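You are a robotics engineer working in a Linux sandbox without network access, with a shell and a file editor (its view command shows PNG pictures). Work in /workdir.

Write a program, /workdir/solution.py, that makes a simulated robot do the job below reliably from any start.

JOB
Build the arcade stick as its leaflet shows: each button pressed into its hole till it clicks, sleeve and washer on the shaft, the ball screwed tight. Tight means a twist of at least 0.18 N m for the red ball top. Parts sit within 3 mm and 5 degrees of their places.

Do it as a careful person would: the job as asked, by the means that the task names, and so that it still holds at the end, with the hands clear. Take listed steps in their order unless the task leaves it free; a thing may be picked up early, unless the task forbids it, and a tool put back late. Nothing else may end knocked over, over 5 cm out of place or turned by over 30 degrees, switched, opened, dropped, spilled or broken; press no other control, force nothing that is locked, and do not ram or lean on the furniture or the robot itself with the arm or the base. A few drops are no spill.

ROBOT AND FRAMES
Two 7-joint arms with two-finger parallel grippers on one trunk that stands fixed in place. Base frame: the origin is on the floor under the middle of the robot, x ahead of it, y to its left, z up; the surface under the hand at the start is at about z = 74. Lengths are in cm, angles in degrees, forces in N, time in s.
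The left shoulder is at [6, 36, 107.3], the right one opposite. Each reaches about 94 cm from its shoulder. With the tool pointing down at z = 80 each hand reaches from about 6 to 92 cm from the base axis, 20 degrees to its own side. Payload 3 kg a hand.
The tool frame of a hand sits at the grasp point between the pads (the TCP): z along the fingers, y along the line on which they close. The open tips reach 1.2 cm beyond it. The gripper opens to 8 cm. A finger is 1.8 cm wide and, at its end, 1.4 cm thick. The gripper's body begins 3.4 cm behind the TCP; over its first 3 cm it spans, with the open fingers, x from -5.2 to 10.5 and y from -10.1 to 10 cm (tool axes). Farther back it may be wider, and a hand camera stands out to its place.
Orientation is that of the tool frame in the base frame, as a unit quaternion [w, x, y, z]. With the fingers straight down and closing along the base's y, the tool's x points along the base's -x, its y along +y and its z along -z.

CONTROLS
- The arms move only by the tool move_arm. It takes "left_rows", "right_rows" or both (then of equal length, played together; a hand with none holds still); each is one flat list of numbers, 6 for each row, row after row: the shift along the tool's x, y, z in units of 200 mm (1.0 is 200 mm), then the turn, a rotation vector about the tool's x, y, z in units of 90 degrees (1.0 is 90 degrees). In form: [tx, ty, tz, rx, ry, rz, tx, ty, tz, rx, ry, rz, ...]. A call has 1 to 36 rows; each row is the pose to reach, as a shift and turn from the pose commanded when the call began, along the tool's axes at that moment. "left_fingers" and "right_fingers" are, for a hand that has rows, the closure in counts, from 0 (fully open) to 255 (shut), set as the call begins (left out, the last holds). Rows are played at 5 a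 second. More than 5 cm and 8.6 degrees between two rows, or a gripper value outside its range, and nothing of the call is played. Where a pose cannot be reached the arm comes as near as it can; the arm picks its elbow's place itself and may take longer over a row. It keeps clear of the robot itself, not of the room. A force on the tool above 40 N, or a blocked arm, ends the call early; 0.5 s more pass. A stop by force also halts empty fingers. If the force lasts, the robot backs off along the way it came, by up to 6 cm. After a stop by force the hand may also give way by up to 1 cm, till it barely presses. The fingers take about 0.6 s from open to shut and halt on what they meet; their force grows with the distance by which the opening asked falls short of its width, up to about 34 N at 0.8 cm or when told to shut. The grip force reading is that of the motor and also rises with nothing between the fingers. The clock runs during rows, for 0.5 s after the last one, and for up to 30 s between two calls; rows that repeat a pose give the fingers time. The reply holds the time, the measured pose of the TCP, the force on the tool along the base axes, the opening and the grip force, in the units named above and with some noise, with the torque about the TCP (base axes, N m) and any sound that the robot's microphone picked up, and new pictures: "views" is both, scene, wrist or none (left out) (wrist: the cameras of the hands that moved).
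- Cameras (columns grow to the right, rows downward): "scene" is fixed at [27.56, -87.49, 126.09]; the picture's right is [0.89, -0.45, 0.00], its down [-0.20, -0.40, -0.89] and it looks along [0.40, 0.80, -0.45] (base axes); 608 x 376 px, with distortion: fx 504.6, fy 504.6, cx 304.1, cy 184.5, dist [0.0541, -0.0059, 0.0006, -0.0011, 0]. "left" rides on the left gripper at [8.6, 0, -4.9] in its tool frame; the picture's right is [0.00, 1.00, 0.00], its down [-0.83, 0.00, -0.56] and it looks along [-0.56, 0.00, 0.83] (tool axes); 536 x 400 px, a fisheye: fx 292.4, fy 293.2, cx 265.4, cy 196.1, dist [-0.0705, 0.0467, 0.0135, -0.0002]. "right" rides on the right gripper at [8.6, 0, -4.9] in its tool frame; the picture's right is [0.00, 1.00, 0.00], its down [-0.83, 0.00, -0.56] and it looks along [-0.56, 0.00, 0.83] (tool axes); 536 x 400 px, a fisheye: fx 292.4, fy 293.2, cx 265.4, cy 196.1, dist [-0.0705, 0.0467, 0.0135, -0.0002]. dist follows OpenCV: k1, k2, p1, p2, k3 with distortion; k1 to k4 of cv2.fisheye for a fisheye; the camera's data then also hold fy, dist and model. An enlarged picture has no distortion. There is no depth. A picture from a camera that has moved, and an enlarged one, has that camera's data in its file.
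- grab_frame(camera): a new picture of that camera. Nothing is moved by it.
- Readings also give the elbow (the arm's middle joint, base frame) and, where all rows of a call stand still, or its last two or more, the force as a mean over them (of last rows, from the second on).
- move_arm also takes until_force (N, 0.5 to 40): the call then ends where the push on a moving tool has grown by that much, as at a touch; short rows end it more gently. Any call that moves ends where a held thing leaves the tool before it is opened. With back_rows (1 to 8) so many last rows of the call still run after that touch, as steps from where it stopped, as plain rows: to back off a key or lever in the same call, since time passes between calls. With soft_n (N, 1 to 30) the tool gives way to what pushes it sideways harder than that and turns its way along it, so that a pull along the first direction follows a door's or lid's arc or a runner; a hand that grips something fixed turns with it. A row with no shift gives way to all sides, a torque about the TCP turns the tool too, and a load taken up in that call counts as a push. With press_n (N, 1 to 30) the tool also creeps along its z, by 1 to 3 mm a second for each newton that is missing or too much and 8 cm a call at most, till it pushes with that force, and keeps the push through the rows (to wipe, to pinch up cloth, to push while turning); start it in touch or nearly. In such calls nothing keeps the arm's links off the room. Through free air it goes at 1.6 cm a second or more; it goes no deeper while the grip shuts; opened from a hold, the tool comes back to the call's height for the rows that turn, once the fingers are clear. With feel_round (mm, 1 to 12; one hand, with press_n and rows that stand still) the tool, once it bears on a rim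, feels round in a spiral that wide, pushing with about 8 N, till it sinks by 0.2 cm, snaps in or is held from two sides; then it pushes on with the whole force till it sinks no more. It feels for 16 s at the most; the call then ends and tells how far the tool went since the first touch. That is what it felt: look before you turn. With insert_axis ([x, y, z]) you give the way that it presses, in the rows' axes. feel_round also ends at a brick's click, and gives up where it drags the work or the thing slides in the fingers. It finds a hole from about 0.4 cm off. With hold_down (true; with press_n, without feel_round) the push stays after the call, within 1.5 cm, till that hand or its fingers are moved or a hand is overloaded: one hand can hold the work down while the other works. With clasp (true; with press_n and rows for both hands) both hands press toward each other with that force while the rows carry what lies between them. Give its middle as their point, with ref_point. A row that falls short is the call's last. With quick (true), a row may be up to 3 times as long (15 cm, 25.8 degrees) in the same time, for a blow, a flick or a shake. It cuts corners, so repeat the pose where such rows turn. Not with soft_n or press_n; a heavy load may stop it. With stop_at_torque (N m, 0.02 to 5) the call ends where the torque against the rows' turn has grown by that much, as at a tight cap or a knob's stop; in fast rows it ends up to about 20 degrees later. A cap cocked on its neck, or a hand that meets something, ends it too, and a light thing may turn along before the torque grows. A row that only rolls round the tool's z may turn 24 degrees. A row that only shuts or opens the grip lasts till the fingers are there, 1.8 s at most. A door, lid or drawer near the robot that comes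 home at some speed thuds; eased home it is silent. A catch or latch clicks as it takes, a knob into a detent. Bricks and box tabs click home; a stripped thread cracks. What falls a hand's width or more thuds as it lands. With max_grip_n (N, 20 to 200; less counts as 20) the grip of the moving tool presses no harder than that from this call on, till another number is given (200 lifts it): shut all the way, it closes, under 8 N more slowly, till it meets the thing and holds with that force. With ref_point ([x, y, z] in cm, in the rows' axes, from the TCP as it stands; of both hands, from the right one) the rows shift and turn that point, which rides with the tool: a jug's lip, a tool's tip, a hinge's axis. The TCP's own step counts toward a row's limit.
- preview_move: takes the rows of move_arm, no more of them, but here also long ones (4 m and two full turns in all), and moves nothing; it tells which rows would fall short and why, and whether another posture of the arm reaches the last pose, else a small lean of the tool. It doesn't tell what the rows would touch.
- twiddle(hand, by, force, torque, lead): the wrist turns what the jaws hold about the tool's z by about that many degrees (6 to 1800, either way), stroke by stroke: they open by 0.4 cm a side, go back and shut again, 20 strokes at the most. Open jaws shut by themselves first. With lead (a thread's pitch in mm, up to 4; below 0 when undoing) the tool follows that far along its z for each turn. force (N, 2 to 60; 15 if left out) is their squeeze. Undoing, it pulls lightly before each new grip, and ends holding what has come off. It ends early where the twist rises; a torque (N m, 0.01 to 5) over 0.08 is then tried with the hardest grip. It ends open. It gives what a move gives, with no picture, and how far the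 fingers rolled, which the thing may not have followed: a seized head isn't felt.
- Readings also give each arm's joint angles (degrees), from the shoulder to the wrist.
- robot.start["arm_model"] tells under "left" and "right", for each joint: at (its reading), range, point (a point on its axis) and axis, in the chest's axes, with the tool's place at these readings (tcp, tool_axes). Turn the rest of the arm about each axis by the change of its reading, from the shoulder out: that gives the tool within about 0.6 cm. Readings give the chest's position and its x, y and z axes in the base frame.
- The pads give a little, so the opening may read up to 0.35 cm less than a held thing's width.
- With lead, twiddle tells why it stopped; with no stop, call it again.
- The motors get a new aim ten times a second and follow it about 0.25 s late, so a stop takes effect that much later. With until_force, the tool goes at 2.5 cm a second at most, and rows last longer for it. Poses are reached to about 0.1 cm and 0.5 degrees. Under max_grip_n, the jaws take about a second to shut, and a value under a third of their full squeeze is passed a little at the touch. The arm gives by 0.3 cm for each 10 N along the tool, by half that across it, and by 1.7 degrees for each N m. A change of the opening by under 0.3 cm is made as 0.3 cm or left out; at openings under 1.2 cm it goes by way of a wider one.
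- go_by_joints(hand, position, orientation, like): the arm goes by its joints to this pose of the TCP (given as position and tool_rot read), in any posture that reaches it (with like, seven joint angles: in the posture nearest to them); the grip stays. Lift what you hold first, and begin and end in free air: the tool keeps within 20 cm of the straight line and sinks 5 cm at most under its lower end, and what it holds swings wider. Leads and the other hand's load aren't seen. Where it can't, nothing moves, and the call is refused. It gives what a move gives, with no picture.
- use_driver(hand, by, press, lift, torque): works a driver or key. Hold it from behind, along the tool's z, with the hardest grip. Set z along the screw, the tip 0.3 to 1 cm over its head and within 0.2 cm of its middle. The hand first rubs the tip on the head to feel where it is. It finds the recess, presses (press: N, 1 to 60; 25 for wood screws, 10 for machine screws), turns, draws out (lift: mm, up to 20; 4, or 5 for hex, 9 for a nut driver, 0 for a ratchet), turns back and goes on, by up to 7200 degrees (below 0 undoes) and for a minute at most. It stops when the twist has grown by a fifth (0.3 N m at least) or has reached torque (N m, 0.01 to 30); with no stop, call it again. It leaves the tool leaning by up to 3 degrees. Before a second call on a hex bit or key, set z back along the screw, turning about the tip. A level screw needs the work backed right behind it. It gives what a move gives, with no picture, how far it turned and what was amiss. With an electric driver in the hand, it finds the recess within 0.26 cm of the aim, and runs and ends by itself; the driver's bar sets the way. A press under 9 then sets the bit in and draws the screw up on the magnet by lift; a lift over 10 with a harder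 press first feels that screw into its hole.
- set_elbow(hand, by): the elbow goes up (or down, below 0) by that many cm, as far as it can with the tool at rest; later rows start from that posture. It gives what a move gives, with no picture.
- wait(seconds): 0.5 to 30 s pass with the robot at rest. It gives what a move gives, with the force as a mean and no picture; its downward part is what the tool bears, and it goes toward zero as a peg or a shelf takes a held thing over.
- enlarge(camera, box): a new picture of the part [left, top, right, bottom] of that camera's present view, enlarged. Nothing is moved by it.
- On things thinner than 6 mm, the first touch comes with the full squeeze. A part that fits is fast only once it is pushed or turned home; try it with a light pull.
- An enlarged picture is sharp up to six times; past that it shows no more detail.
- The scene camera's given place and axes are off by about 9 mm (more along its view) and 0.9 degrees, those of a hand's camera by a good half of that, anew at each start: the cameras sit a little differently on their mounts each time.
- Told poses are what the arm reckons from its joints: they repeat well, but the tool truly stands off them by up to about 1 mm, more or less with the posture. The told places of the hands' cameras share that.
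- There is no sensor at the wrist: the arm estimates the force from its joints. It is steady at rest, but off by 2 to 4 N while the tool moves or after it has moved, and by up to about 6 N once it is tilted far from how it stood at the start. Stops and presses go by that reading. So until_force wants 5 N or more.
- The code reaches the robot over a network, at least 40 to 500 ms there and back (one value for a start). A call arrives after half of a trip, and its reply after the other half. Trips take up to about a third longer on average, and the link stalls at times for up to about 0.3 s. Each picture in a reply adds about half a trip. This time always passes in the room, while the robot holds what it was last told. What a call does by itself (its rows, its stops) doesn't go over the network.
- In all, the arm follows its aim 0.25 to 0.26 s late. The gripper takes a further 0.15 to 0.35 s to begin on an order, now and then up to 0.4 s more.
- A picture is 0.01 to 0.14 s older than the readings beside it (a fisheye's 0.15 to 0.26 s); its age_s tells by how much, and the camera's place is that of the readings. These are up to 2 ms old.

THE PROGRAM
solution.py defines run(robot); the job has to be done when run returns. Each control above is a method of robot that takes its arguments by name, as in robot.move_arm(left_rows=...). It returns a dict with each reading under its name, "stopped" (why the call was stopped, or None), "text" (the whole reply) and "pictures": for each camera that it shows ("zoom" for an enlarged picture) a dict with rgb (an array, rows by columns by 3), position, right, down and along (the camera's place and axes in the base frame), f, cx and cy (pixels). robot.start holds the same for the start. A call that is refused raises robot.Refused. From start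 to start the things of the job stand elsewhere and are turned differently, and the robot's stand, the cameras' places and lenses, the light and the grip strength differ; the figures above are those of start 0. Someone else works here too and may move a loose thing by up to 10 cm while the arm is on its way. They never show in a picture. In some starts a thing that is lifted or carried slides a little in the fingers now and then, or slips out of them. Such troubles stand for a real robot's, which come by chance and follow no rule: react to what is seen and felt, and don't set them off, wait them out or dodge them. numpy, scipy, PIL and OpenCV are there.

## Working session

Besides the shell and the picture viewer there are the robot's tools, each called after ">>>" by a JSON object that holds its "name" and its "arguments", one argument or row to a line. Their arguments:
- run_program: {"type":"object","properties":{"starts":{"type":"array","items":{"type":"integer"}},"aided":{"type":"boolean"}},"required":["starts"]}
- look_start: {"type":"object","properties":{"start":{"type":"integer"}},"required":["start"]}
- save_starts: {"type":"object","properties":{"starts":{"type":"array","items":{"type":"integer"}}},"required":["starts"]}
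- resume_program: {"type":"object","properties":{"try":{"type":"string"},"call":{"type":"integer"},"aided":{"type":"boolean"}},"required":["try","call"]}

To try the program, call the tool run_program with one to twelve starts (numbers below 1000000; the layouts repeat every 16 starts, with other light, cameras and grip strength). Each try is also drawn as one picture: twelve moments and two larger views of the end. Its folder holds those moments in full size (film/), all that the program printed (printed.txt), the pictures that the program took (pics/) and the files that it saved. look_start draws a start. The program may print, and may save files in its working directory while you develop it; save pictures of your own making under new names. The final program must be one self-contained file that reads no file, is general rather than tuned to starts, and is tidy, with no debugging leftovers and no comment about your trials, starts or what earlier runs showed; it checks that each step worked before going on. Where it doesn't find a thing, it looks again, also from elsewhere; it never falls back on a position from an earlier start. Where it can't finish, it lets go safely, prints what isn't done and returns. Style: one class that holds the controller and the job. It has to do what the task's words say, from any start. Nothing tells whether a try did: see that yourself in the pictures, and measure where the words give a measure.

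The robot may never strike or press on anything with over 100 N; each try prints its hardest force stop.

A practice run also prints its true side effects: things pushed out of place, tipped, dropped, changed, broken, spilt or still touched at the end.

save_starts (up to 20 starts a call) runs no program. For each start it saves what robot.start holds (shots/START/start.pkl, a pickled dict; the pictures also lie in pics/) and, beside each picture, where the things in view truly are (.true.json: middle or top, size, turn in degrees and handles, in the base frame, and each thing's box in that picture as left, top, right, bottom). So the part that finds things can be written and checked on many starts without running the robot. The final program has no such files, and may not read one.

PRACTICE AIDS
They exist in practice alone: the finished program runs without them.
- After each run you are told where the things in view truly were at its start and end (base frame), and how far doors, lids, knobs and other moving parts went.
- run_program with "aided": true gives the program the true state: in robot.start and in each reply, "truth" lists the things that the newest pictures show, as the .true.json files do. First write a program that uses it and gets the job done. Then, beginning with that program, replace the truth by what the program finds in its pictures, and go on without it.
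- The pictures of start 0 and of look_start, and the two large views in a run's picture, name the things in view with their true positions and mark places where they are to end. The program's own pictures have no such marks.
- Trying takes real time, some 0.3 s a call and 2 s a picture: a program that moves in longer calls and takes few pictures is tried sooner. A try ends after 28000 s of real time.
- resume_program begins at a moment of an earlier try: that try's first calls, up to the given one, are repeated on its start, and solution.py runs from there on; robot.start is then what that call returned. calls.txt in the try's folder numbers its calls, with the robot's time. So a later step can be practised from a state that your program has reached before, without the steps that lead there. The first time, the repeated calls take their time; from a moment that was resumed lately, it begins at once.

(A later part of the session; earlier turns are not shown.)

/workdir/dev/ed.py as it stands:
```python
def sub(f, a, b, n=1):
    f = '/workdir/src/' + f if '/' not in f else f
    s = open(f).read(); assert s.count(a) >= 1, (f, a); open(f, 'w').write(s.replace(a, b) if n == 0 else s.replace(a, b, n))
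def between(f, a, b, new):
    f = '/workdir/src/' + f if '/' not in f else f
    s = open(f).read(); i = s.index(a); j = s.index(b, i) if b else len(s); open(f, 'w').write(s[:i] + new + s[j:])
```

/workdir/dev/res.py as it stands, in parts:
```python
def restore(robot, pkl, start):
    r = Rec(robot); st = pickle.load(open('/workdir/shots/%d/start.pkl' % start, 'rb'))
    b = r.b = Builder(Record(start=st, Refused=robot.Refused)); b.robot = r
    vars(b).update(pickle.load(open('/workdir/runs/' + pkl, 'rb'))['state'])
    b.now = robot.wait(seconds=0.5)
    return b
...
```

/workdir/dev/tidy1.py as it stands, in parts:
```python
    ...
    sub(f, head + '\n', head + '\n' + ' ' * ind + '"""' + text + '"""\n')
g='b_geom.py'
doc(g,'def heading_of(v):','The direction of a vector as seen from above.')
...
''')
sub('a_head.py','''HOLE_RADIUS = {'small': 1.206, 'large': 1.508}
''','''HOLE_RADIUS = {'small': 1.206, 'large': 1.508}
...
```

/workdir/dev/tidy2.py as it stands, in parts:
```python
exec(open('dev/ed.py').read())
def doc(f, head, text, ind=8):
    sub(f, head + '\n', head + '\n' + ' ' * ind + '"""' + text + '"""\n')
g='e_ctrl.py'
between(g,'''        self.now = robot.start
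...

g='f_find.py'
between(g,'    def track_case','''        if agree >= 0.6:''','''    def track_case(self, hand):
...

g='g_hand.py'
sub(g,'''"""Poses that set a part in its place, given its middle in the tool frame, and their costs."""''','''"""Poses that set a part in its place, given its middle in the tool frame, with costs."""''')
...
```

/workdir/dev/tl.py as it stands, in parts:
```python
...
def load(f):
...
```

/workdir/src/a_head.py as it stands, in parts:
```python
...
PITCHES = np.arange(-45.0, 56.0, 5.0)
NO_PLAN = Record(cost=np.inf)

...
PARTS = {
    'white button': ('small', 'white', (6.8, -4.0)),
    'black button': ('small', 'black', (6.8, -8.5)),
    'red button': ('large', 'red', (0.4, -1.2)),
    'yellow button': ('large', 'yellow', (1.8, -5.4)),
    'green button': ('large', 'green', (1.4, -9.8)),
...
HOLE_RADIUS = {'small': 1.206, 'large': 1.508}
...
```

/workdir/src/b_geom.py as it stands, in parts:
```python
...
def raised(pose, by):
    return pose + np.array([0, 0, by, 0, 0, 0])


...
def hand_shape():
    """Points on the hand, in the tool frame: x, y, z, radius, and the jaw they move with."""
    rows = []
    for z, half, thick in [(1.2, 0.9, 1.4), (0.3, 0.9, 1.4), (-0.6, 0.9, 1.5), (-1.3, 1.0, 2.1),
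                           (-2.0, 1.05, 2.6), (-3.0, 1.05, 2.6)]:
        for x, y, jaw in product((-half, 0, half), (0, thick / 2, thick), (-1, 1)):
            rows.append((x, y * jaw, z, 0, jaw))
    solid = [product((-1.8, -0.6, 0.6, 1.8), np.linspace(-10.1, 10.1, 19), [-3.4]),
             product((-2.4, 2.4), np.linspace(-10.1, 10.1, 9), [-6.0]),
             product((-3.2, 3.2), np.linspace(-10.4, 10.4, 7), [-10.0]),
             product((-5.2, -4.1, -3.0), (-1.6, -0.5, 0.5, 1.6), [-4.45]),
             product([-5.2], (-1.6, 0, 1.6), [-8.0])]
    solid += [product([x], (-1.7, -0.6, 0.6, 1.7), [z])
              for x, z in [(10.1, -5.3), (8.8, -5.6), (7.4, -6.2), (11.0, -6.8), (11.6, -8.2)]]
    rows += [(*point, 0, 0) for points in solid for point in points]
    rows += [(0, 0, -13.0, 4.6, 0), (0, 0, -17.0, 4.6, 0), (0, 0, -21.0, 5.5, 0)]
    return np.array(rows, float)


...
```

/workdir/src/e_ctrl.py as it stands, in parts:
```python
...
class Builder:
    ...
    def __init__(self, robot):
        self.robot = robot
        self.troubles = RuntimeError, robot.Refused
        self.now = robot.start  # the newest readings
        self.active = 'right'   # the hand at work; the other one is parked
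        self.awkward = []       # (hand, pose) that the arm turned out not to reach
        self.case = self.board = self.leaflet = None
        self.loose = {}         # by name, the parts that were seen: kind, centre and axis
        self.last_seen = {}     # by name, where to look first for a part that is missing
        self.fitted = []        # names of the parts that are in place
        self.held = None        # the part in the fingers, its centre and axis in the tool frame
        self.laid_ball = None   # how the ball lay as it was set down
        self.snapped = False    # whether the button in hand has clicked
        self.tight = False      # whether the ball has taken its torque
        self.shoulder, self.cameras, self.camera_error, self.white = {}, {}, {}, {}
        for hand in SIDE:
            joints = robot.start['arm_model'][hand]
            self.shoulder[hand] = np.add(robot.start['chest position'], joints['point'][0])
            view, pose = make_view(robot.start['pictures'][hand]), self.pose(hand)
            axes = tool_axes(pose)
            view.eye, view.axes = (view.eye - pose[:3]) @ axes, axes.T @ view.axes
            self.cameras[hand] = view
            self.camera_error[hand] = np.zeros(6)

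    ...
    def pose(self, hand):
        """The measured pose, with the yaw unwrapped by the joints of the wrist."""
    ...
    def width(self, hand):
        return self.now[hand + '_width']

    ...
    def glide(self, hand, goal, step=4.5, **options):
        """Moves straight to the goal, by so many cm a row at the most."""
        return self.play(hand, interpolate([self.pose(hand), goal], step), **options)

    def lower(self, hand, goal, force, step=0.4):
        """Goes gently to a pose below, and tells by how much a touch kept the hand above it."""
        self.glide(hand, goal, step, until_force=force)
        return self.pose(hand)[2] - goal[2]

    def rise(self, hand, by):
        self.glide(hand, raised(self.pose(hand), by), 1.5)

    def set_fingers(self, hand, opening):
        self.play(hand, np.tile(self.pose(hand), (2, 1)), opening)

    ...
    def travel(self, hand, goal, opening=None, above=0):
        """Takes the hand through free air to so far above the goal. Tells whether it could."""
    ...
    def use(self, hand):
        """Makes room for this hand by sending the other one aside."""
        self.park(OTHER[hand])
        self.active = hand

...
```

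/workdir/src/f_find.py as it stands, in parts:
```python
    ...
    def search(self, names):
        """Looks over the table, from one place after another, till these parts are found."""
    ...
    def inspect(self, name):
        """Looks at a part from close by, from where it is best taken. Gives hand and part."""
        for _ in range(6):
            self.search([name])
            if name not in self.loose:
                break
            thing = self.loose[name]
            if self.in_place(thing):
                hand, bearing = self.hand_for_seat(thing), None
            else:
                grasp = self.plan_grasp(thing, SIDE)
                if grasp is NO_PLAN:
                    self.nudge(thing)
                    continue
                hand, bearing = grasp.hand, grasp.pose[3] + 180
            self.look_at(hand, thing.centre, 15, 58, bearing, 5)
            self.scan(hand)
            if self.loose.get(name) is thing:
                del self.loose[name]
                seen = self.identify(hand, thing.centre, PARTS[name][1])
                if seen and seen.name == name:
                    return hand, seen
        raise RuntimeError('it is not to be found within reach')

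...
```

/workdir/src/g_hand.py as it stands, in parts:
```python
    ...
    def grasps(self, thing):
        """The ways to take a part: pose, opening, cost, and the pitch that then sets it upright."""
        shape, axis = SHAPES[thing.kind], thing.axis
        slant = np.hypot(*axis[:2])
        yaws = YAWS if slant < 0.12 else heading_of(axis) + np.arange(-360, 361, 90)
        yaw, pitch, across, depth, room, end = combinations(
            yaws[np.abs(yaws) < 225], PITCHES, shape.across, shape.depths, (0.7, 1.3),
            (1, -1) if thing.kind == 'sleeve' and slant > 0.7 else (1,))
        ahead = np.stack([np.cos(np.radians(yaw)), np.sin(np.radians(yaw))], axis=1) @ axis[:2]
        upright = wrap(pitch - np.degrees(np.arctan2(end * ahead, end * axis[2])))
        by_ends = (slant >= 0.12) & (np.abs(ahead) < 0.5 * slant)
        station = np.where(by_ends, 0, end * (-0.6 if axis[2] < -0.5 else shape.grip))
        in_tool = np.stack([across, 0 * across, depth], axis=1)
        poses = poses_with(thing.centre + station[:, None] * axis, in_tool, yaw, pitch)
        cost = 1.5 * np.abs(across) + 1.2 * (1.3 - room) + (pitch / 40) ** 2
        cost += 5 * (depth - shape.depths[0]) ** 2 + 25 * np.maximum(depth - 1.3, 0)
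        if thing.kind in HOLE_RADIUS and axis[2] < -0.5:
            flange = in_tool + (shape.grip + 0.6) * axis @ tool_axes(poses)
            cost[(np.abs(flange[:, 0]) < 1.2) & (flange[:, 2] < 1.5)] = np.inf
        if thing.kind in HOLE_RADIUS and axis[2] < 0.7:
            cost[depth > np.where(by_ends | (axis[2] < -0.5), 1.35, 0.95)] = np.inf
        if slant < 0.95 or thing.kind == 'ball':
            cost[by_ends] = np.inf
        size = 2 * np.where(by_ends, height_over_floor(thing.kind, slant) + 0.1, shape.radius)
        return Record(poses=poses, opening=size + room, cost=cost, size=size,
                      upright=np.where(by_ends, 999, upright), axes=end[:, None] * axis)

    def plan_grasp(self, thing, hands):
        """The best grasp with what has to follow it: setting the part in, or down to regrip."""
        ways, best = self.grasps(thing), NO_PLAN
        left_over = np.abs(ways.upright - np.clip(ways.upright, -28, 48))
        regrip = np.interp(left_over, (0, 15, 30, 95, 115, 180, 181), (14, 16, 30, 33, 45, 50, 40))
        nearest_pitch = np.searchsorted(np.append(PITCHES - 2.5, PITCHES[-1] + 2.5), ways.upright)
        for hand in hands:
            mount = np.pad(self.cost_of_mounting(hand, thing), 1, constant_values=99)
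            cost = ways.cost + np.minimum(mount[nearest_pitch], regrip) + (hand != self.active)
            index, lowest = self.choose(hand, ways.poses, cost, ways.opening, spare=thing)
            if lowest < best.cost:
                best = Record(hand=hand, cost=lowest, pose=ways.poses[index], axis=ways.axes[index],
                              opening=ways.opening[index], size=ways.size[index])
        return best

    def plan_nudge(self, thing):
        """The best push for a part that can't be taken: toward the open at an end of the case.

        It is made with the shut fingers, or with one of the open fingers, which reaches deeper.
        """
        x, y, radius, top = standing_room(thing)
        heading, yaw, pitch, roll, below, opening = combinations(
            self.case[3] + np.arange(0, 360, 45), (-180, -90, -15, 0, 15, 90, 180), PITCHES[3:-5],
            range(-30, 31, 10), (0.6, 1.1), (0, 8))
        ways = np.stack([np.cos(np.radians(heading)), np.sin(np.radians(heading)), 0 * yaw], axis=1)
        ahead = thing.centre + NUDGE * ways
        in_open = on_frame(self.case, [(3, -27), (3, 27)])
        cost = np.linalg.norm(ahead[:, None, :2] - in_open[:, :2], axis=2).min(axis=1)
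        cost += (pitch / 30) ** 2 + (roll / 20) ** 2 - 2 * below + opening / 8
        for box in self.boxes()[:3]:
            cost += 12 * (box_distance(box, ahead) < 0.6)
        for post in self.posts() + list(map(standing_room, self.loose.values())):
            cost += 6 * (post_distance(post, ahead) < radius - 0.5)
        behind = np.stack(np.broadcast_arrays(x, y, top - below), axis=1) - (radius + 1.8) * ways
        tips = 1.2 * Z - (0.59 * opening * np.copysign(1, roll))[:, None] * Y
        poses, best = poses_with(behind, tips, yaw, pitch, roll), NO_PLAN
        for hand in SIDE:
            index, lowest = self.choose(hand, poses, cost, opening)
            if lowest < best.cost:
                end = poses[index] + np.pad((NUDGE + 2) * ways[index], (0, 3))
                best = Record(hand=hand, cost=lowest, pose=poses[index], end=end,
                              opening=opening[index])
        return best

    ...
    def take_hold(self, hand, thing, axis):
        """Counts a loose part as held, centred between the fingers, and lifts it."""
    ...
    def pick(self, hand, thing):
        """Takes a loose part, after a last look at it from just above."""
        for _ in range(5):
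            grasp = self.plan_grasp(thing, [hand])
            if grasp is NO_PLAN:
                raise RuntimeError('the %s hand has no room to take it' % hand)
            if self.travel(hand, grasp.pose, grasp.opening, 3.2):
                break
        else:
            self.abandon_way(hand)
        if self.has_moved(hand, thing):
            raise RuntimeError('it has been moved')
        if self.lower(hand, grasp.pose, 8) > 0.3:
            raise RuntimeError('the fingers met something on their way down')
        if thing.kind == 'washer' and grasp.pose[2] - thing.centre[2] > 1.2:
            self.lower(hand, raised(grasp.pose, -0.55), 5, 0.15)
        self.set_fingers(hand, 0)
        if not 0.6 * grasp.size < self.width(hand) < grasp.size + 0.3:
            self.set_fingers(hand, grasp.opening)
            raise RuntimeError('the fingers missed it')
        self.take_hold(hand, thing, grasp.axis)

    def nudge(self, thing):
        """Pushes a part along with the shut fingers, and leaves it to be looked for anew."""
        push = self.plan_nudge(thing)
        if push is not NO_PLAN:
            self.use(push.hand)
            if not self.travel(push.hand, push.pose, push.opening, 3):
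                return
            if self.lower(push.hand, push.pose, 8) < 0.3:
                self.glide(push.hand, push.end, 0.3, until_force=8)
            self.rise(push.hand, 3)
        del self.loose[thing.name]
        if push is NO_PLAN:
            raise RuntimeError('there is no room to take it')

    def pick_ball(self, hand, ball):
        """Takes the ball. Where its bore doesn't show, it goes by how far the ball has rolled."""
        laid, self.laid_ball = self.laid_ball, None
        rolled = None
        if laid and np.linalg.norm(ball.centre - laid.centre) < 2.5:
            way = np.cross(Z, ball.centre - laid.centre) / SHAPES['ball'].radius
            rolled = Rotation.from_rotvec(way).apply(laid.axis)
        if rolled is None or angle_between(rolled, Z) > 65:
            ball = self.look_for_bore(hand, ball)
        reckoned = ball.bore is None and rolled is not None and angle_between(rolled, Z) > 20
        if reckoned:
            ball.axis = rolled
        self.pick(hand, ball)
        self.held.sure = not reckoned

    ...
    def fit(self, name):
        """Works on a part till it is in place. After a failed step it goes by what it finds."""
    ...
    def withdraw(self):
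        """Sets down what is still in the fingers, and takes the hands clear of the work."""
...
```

```bash
cd /workdir && python3 - <<'E'
exec(open('dev/ed.py').read())
sub('b_geom.py','''             product((-2.4, 2.4), np.linspace(-10.1, 10.1, 9), [-6.0]),
             product((-3.2, 3.2), np.linspace(-10.4, 10.4, 7), [-10.0]),
             product((-5.2, -4.1, -3.0), (-1.6, -0.5, 0.5, 1.6), [-4.45]),
             product([-5.2], (-1.6, 0, 1.6), [-8.0])]
''','''             product((-5.2, -4.1, -3.0), (-1.6, -0.5, 0.5, 1.6), [-4.45]),
             product([-5.2], (-1.6, 0, 1.6), (-5.3, -6.2, -7.1, -8.0))]
    solid += [product((-half, half), np.linspace(-10.2, 10.2, 9), [z])
              for half, z in [(2.1, -4.7), (2.4, -6.0), (2.8, -8.0), (3.2, -10.0)]]
''')
g='g_hand.py'
sub(g,'''        return Record(poses=poses, opening=size + room, cost=cost, size=size,
''','''        return Record(poses=poses, opening=size + room, cost=cost, size=size,
                      weak=(depth > 1.35) & (thing.kind in HOLE_RADIUS),
''')
sub(g,'''opening=ways.opening[index], size=ways.size[index])''','''opening=ways.opening[index], size=ways.size[index],
                              weak=ways.weak[index])''')
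sub(g,"range(-30, 31, 10), (0.6, 1.1), (0, 8))","range(-30, 31, 10), (0.6, 1.1, 1.7), (0, 8))")
sub(g,"- 2 * below + opening / 8","- 4 * below + opening / 8")
between(g,'''        if self.lower(hand, grasp.pose, 8) > 0.3:''','''    def pick_ball''','''        if self.lower(hand, grasp.pose, 8) > 0.3:
            self.miss(grasp, 'the fingers met something on their way down')
        if thing.kind == 'washer' and grasp.pose[2] - thing.centre[2] > 1.2:
            self.lower(hand, raised(grasp.pose, -0.55), 5, 0.15)
        self.set_fingers(hand, 0)
        if not 0.6 * grasp.size < self.width(hand) < grasp.size + 0.3:
            self.set_fingers(hand, grasp.opening)
            self.miss(grasp, 'the fingers missed it')
        self.misses = 0
        self.take_hold(hand, thing, grasp.axis)

    def miss(self, grasp, why):
        """Fails the step, and sees to it that the next attempt is a different one."""
        self.awkward.append((grasp.hand, grasp.pose))
        self.misses += 1
        raise RuntimeError(why)

    def nudge(self, thing):
        """Pushes a part along with a finger. Tells whether there was a way to do so."""
        for _ in range(3):
            push = self.plan_nudge(thing)
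            if push is NO_PLAN:
                break
            self.use(push.hand)
            if not self.travel(push.hand, push.pose, push.opening, 3):
                continue
            if self.lower(push.hand, push.pose, 8) > 0.3:
                self.miss(push, 'the fingers met something on their way down')
            self.glide(push.hand, push.end, 0.3, until_force=8)
            self.rise(push.hand, 3)
            self.last_seen[thing.name] = thing.centre + (push.end - push.pose)[:3] / 2
            self.misses = 0
            return True
        return False

''')
sub('f_find.py','''                if grasp is NO_PLAN:
                    self.nudge(thing)
                    continue
''','''                nudged = (grasp.weak or self.misses > 1) and self.nudge(thing)
                if nudged or grasp is NO_PLAN:
                    del self.loose[name]
                    continue
''')
sub('f_find.py','''        for _ in range(6):
            self.search([name])''','''        for _ in range(8):
            self.search([name])''')
sub('a_head.py','NO_PLAN = Record(cost=np.inf)','NO_PLAN = Record(cost=np.inf, weak=True)')
sub('e_ctrl.py','''        self.awkward = []       # (hand, pose) that the arm turned out not to reach
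''','''        self.awkward = []       # (hand, pose) that the arm did not reach, or that did not work
        self.misses = 0         # attempts in a row at taking a part that have failed
''')
s=open('dev/res.py').read()
E
cat > dev/x.py <<'E'
def run(robot):
    b = restore(robot, '031_start211/p052_identify_z.pkl', 51)
    b.robot.start = pickle.load(open('/workdir/shots/51/start.pkl', 'rb'))
    b.fitted = list(PARTS)[:3]; b.loose.pop('red button', None)
    try: b.fit('yellow button'); b.fit('green button')
    except Exception as e: print(traceback.format_exc()[-600:])
    b.withdraw()
E
dev/lg.sh 031_start211 "== black" 22 120 | grep -v lower | tail -8
```

```text
   #156 stopped: None ['heard: snap'] [72.28  4.84 82.14] [-4.3  3.1 14.8] 0.0
250 #157 p50 press 
250 #157 p50 fit ======= red button cpu 34
260 #161 p52 identify yellow button [85.15  6.51 75.14] share 0.85 score 88 tilt 0 hd 47 ERR [-0.15  0.01 -0.16] tilt 0/
265 #164 p53 has_moved False
272 #167 p53 pick left [  84.78    6.48   80.13 -180.27   15.06   -0.27] yellow button sure True c [-0.24  0.    2.21] a
276 #170 p54 track_case True [71.86  6.   80.05  0.51] ERR [-0.14 -0.  ]
279 #173 p55 look_at_held yellow button sure True c [ 0.13 -0.08  2.32] a [ 0.26 -0.   -0.97] w 2.31 ERR [-0.08  0.01 -0
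```

```bash
cd /workdir && cat mk.sh && cat dev/x.py && cat dev/res.py && wc -l src/*.py
```

```text
#!/bin/bash
cd /workdir
cat src/a_head.py src/b_geom.py src/c_view.py src/d_part.py src/e_ctrl.py src/f_find.py src/g_hand.py > dev/core.py
if [ "$1" = final ]; then cat dev/core.py src/z_run.py > solution.py; else cat dev/core.py dev/log.py $@ > solution.py; fi
python3 -c "import ast;ast.parse(open('solution.py').read())"; python3 -m pyflakes solution.py 2>/dev/null; wc -l solution.py
def run(robot):
    b = restore(robot, '031_start211/p052_identify_z.pkl', 51)
    b.robot.start = pickle.load(open('/workdir/shots/51/start.pkl', 'rb'))
    b.fitted = list(PARTS)[:3]; b.loose.pop('red button', None)
    try: b.fit('yellow button'); b.fit('green button')
    except Exception as e: print(traceback.format_exc()[-600:])
    b.withdraw()
def restore(robot, pkl, start):
    r = Rec(robot); st = pickle.load(open('/workdir/shots/%d/start.pkl' % start, 'rb'))
    b = r.b = Builder(Record(start=st, Refused=robot.Refused)); b.robot = r
    vars(b).update(pickle.load(open('/workdir/runs/' + pkl, 'rb'))['state'])
    b.now = robot.wait(seconds=0.5)
    return b
def short(rep): return [l for l in rep['text'].split('\n') if not l.startswith(('left_', 'right_', 'chest', 't:'))]
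   67 src/a_head.py
  161 src/b_geom.py
  215 src/c_view.py
  280 src/d_part.py
  358 src/e_ctrl.py
  216 src/f_find.py
  496 src/g_hand.py
    4 src/z_run.py
 1797 total
```

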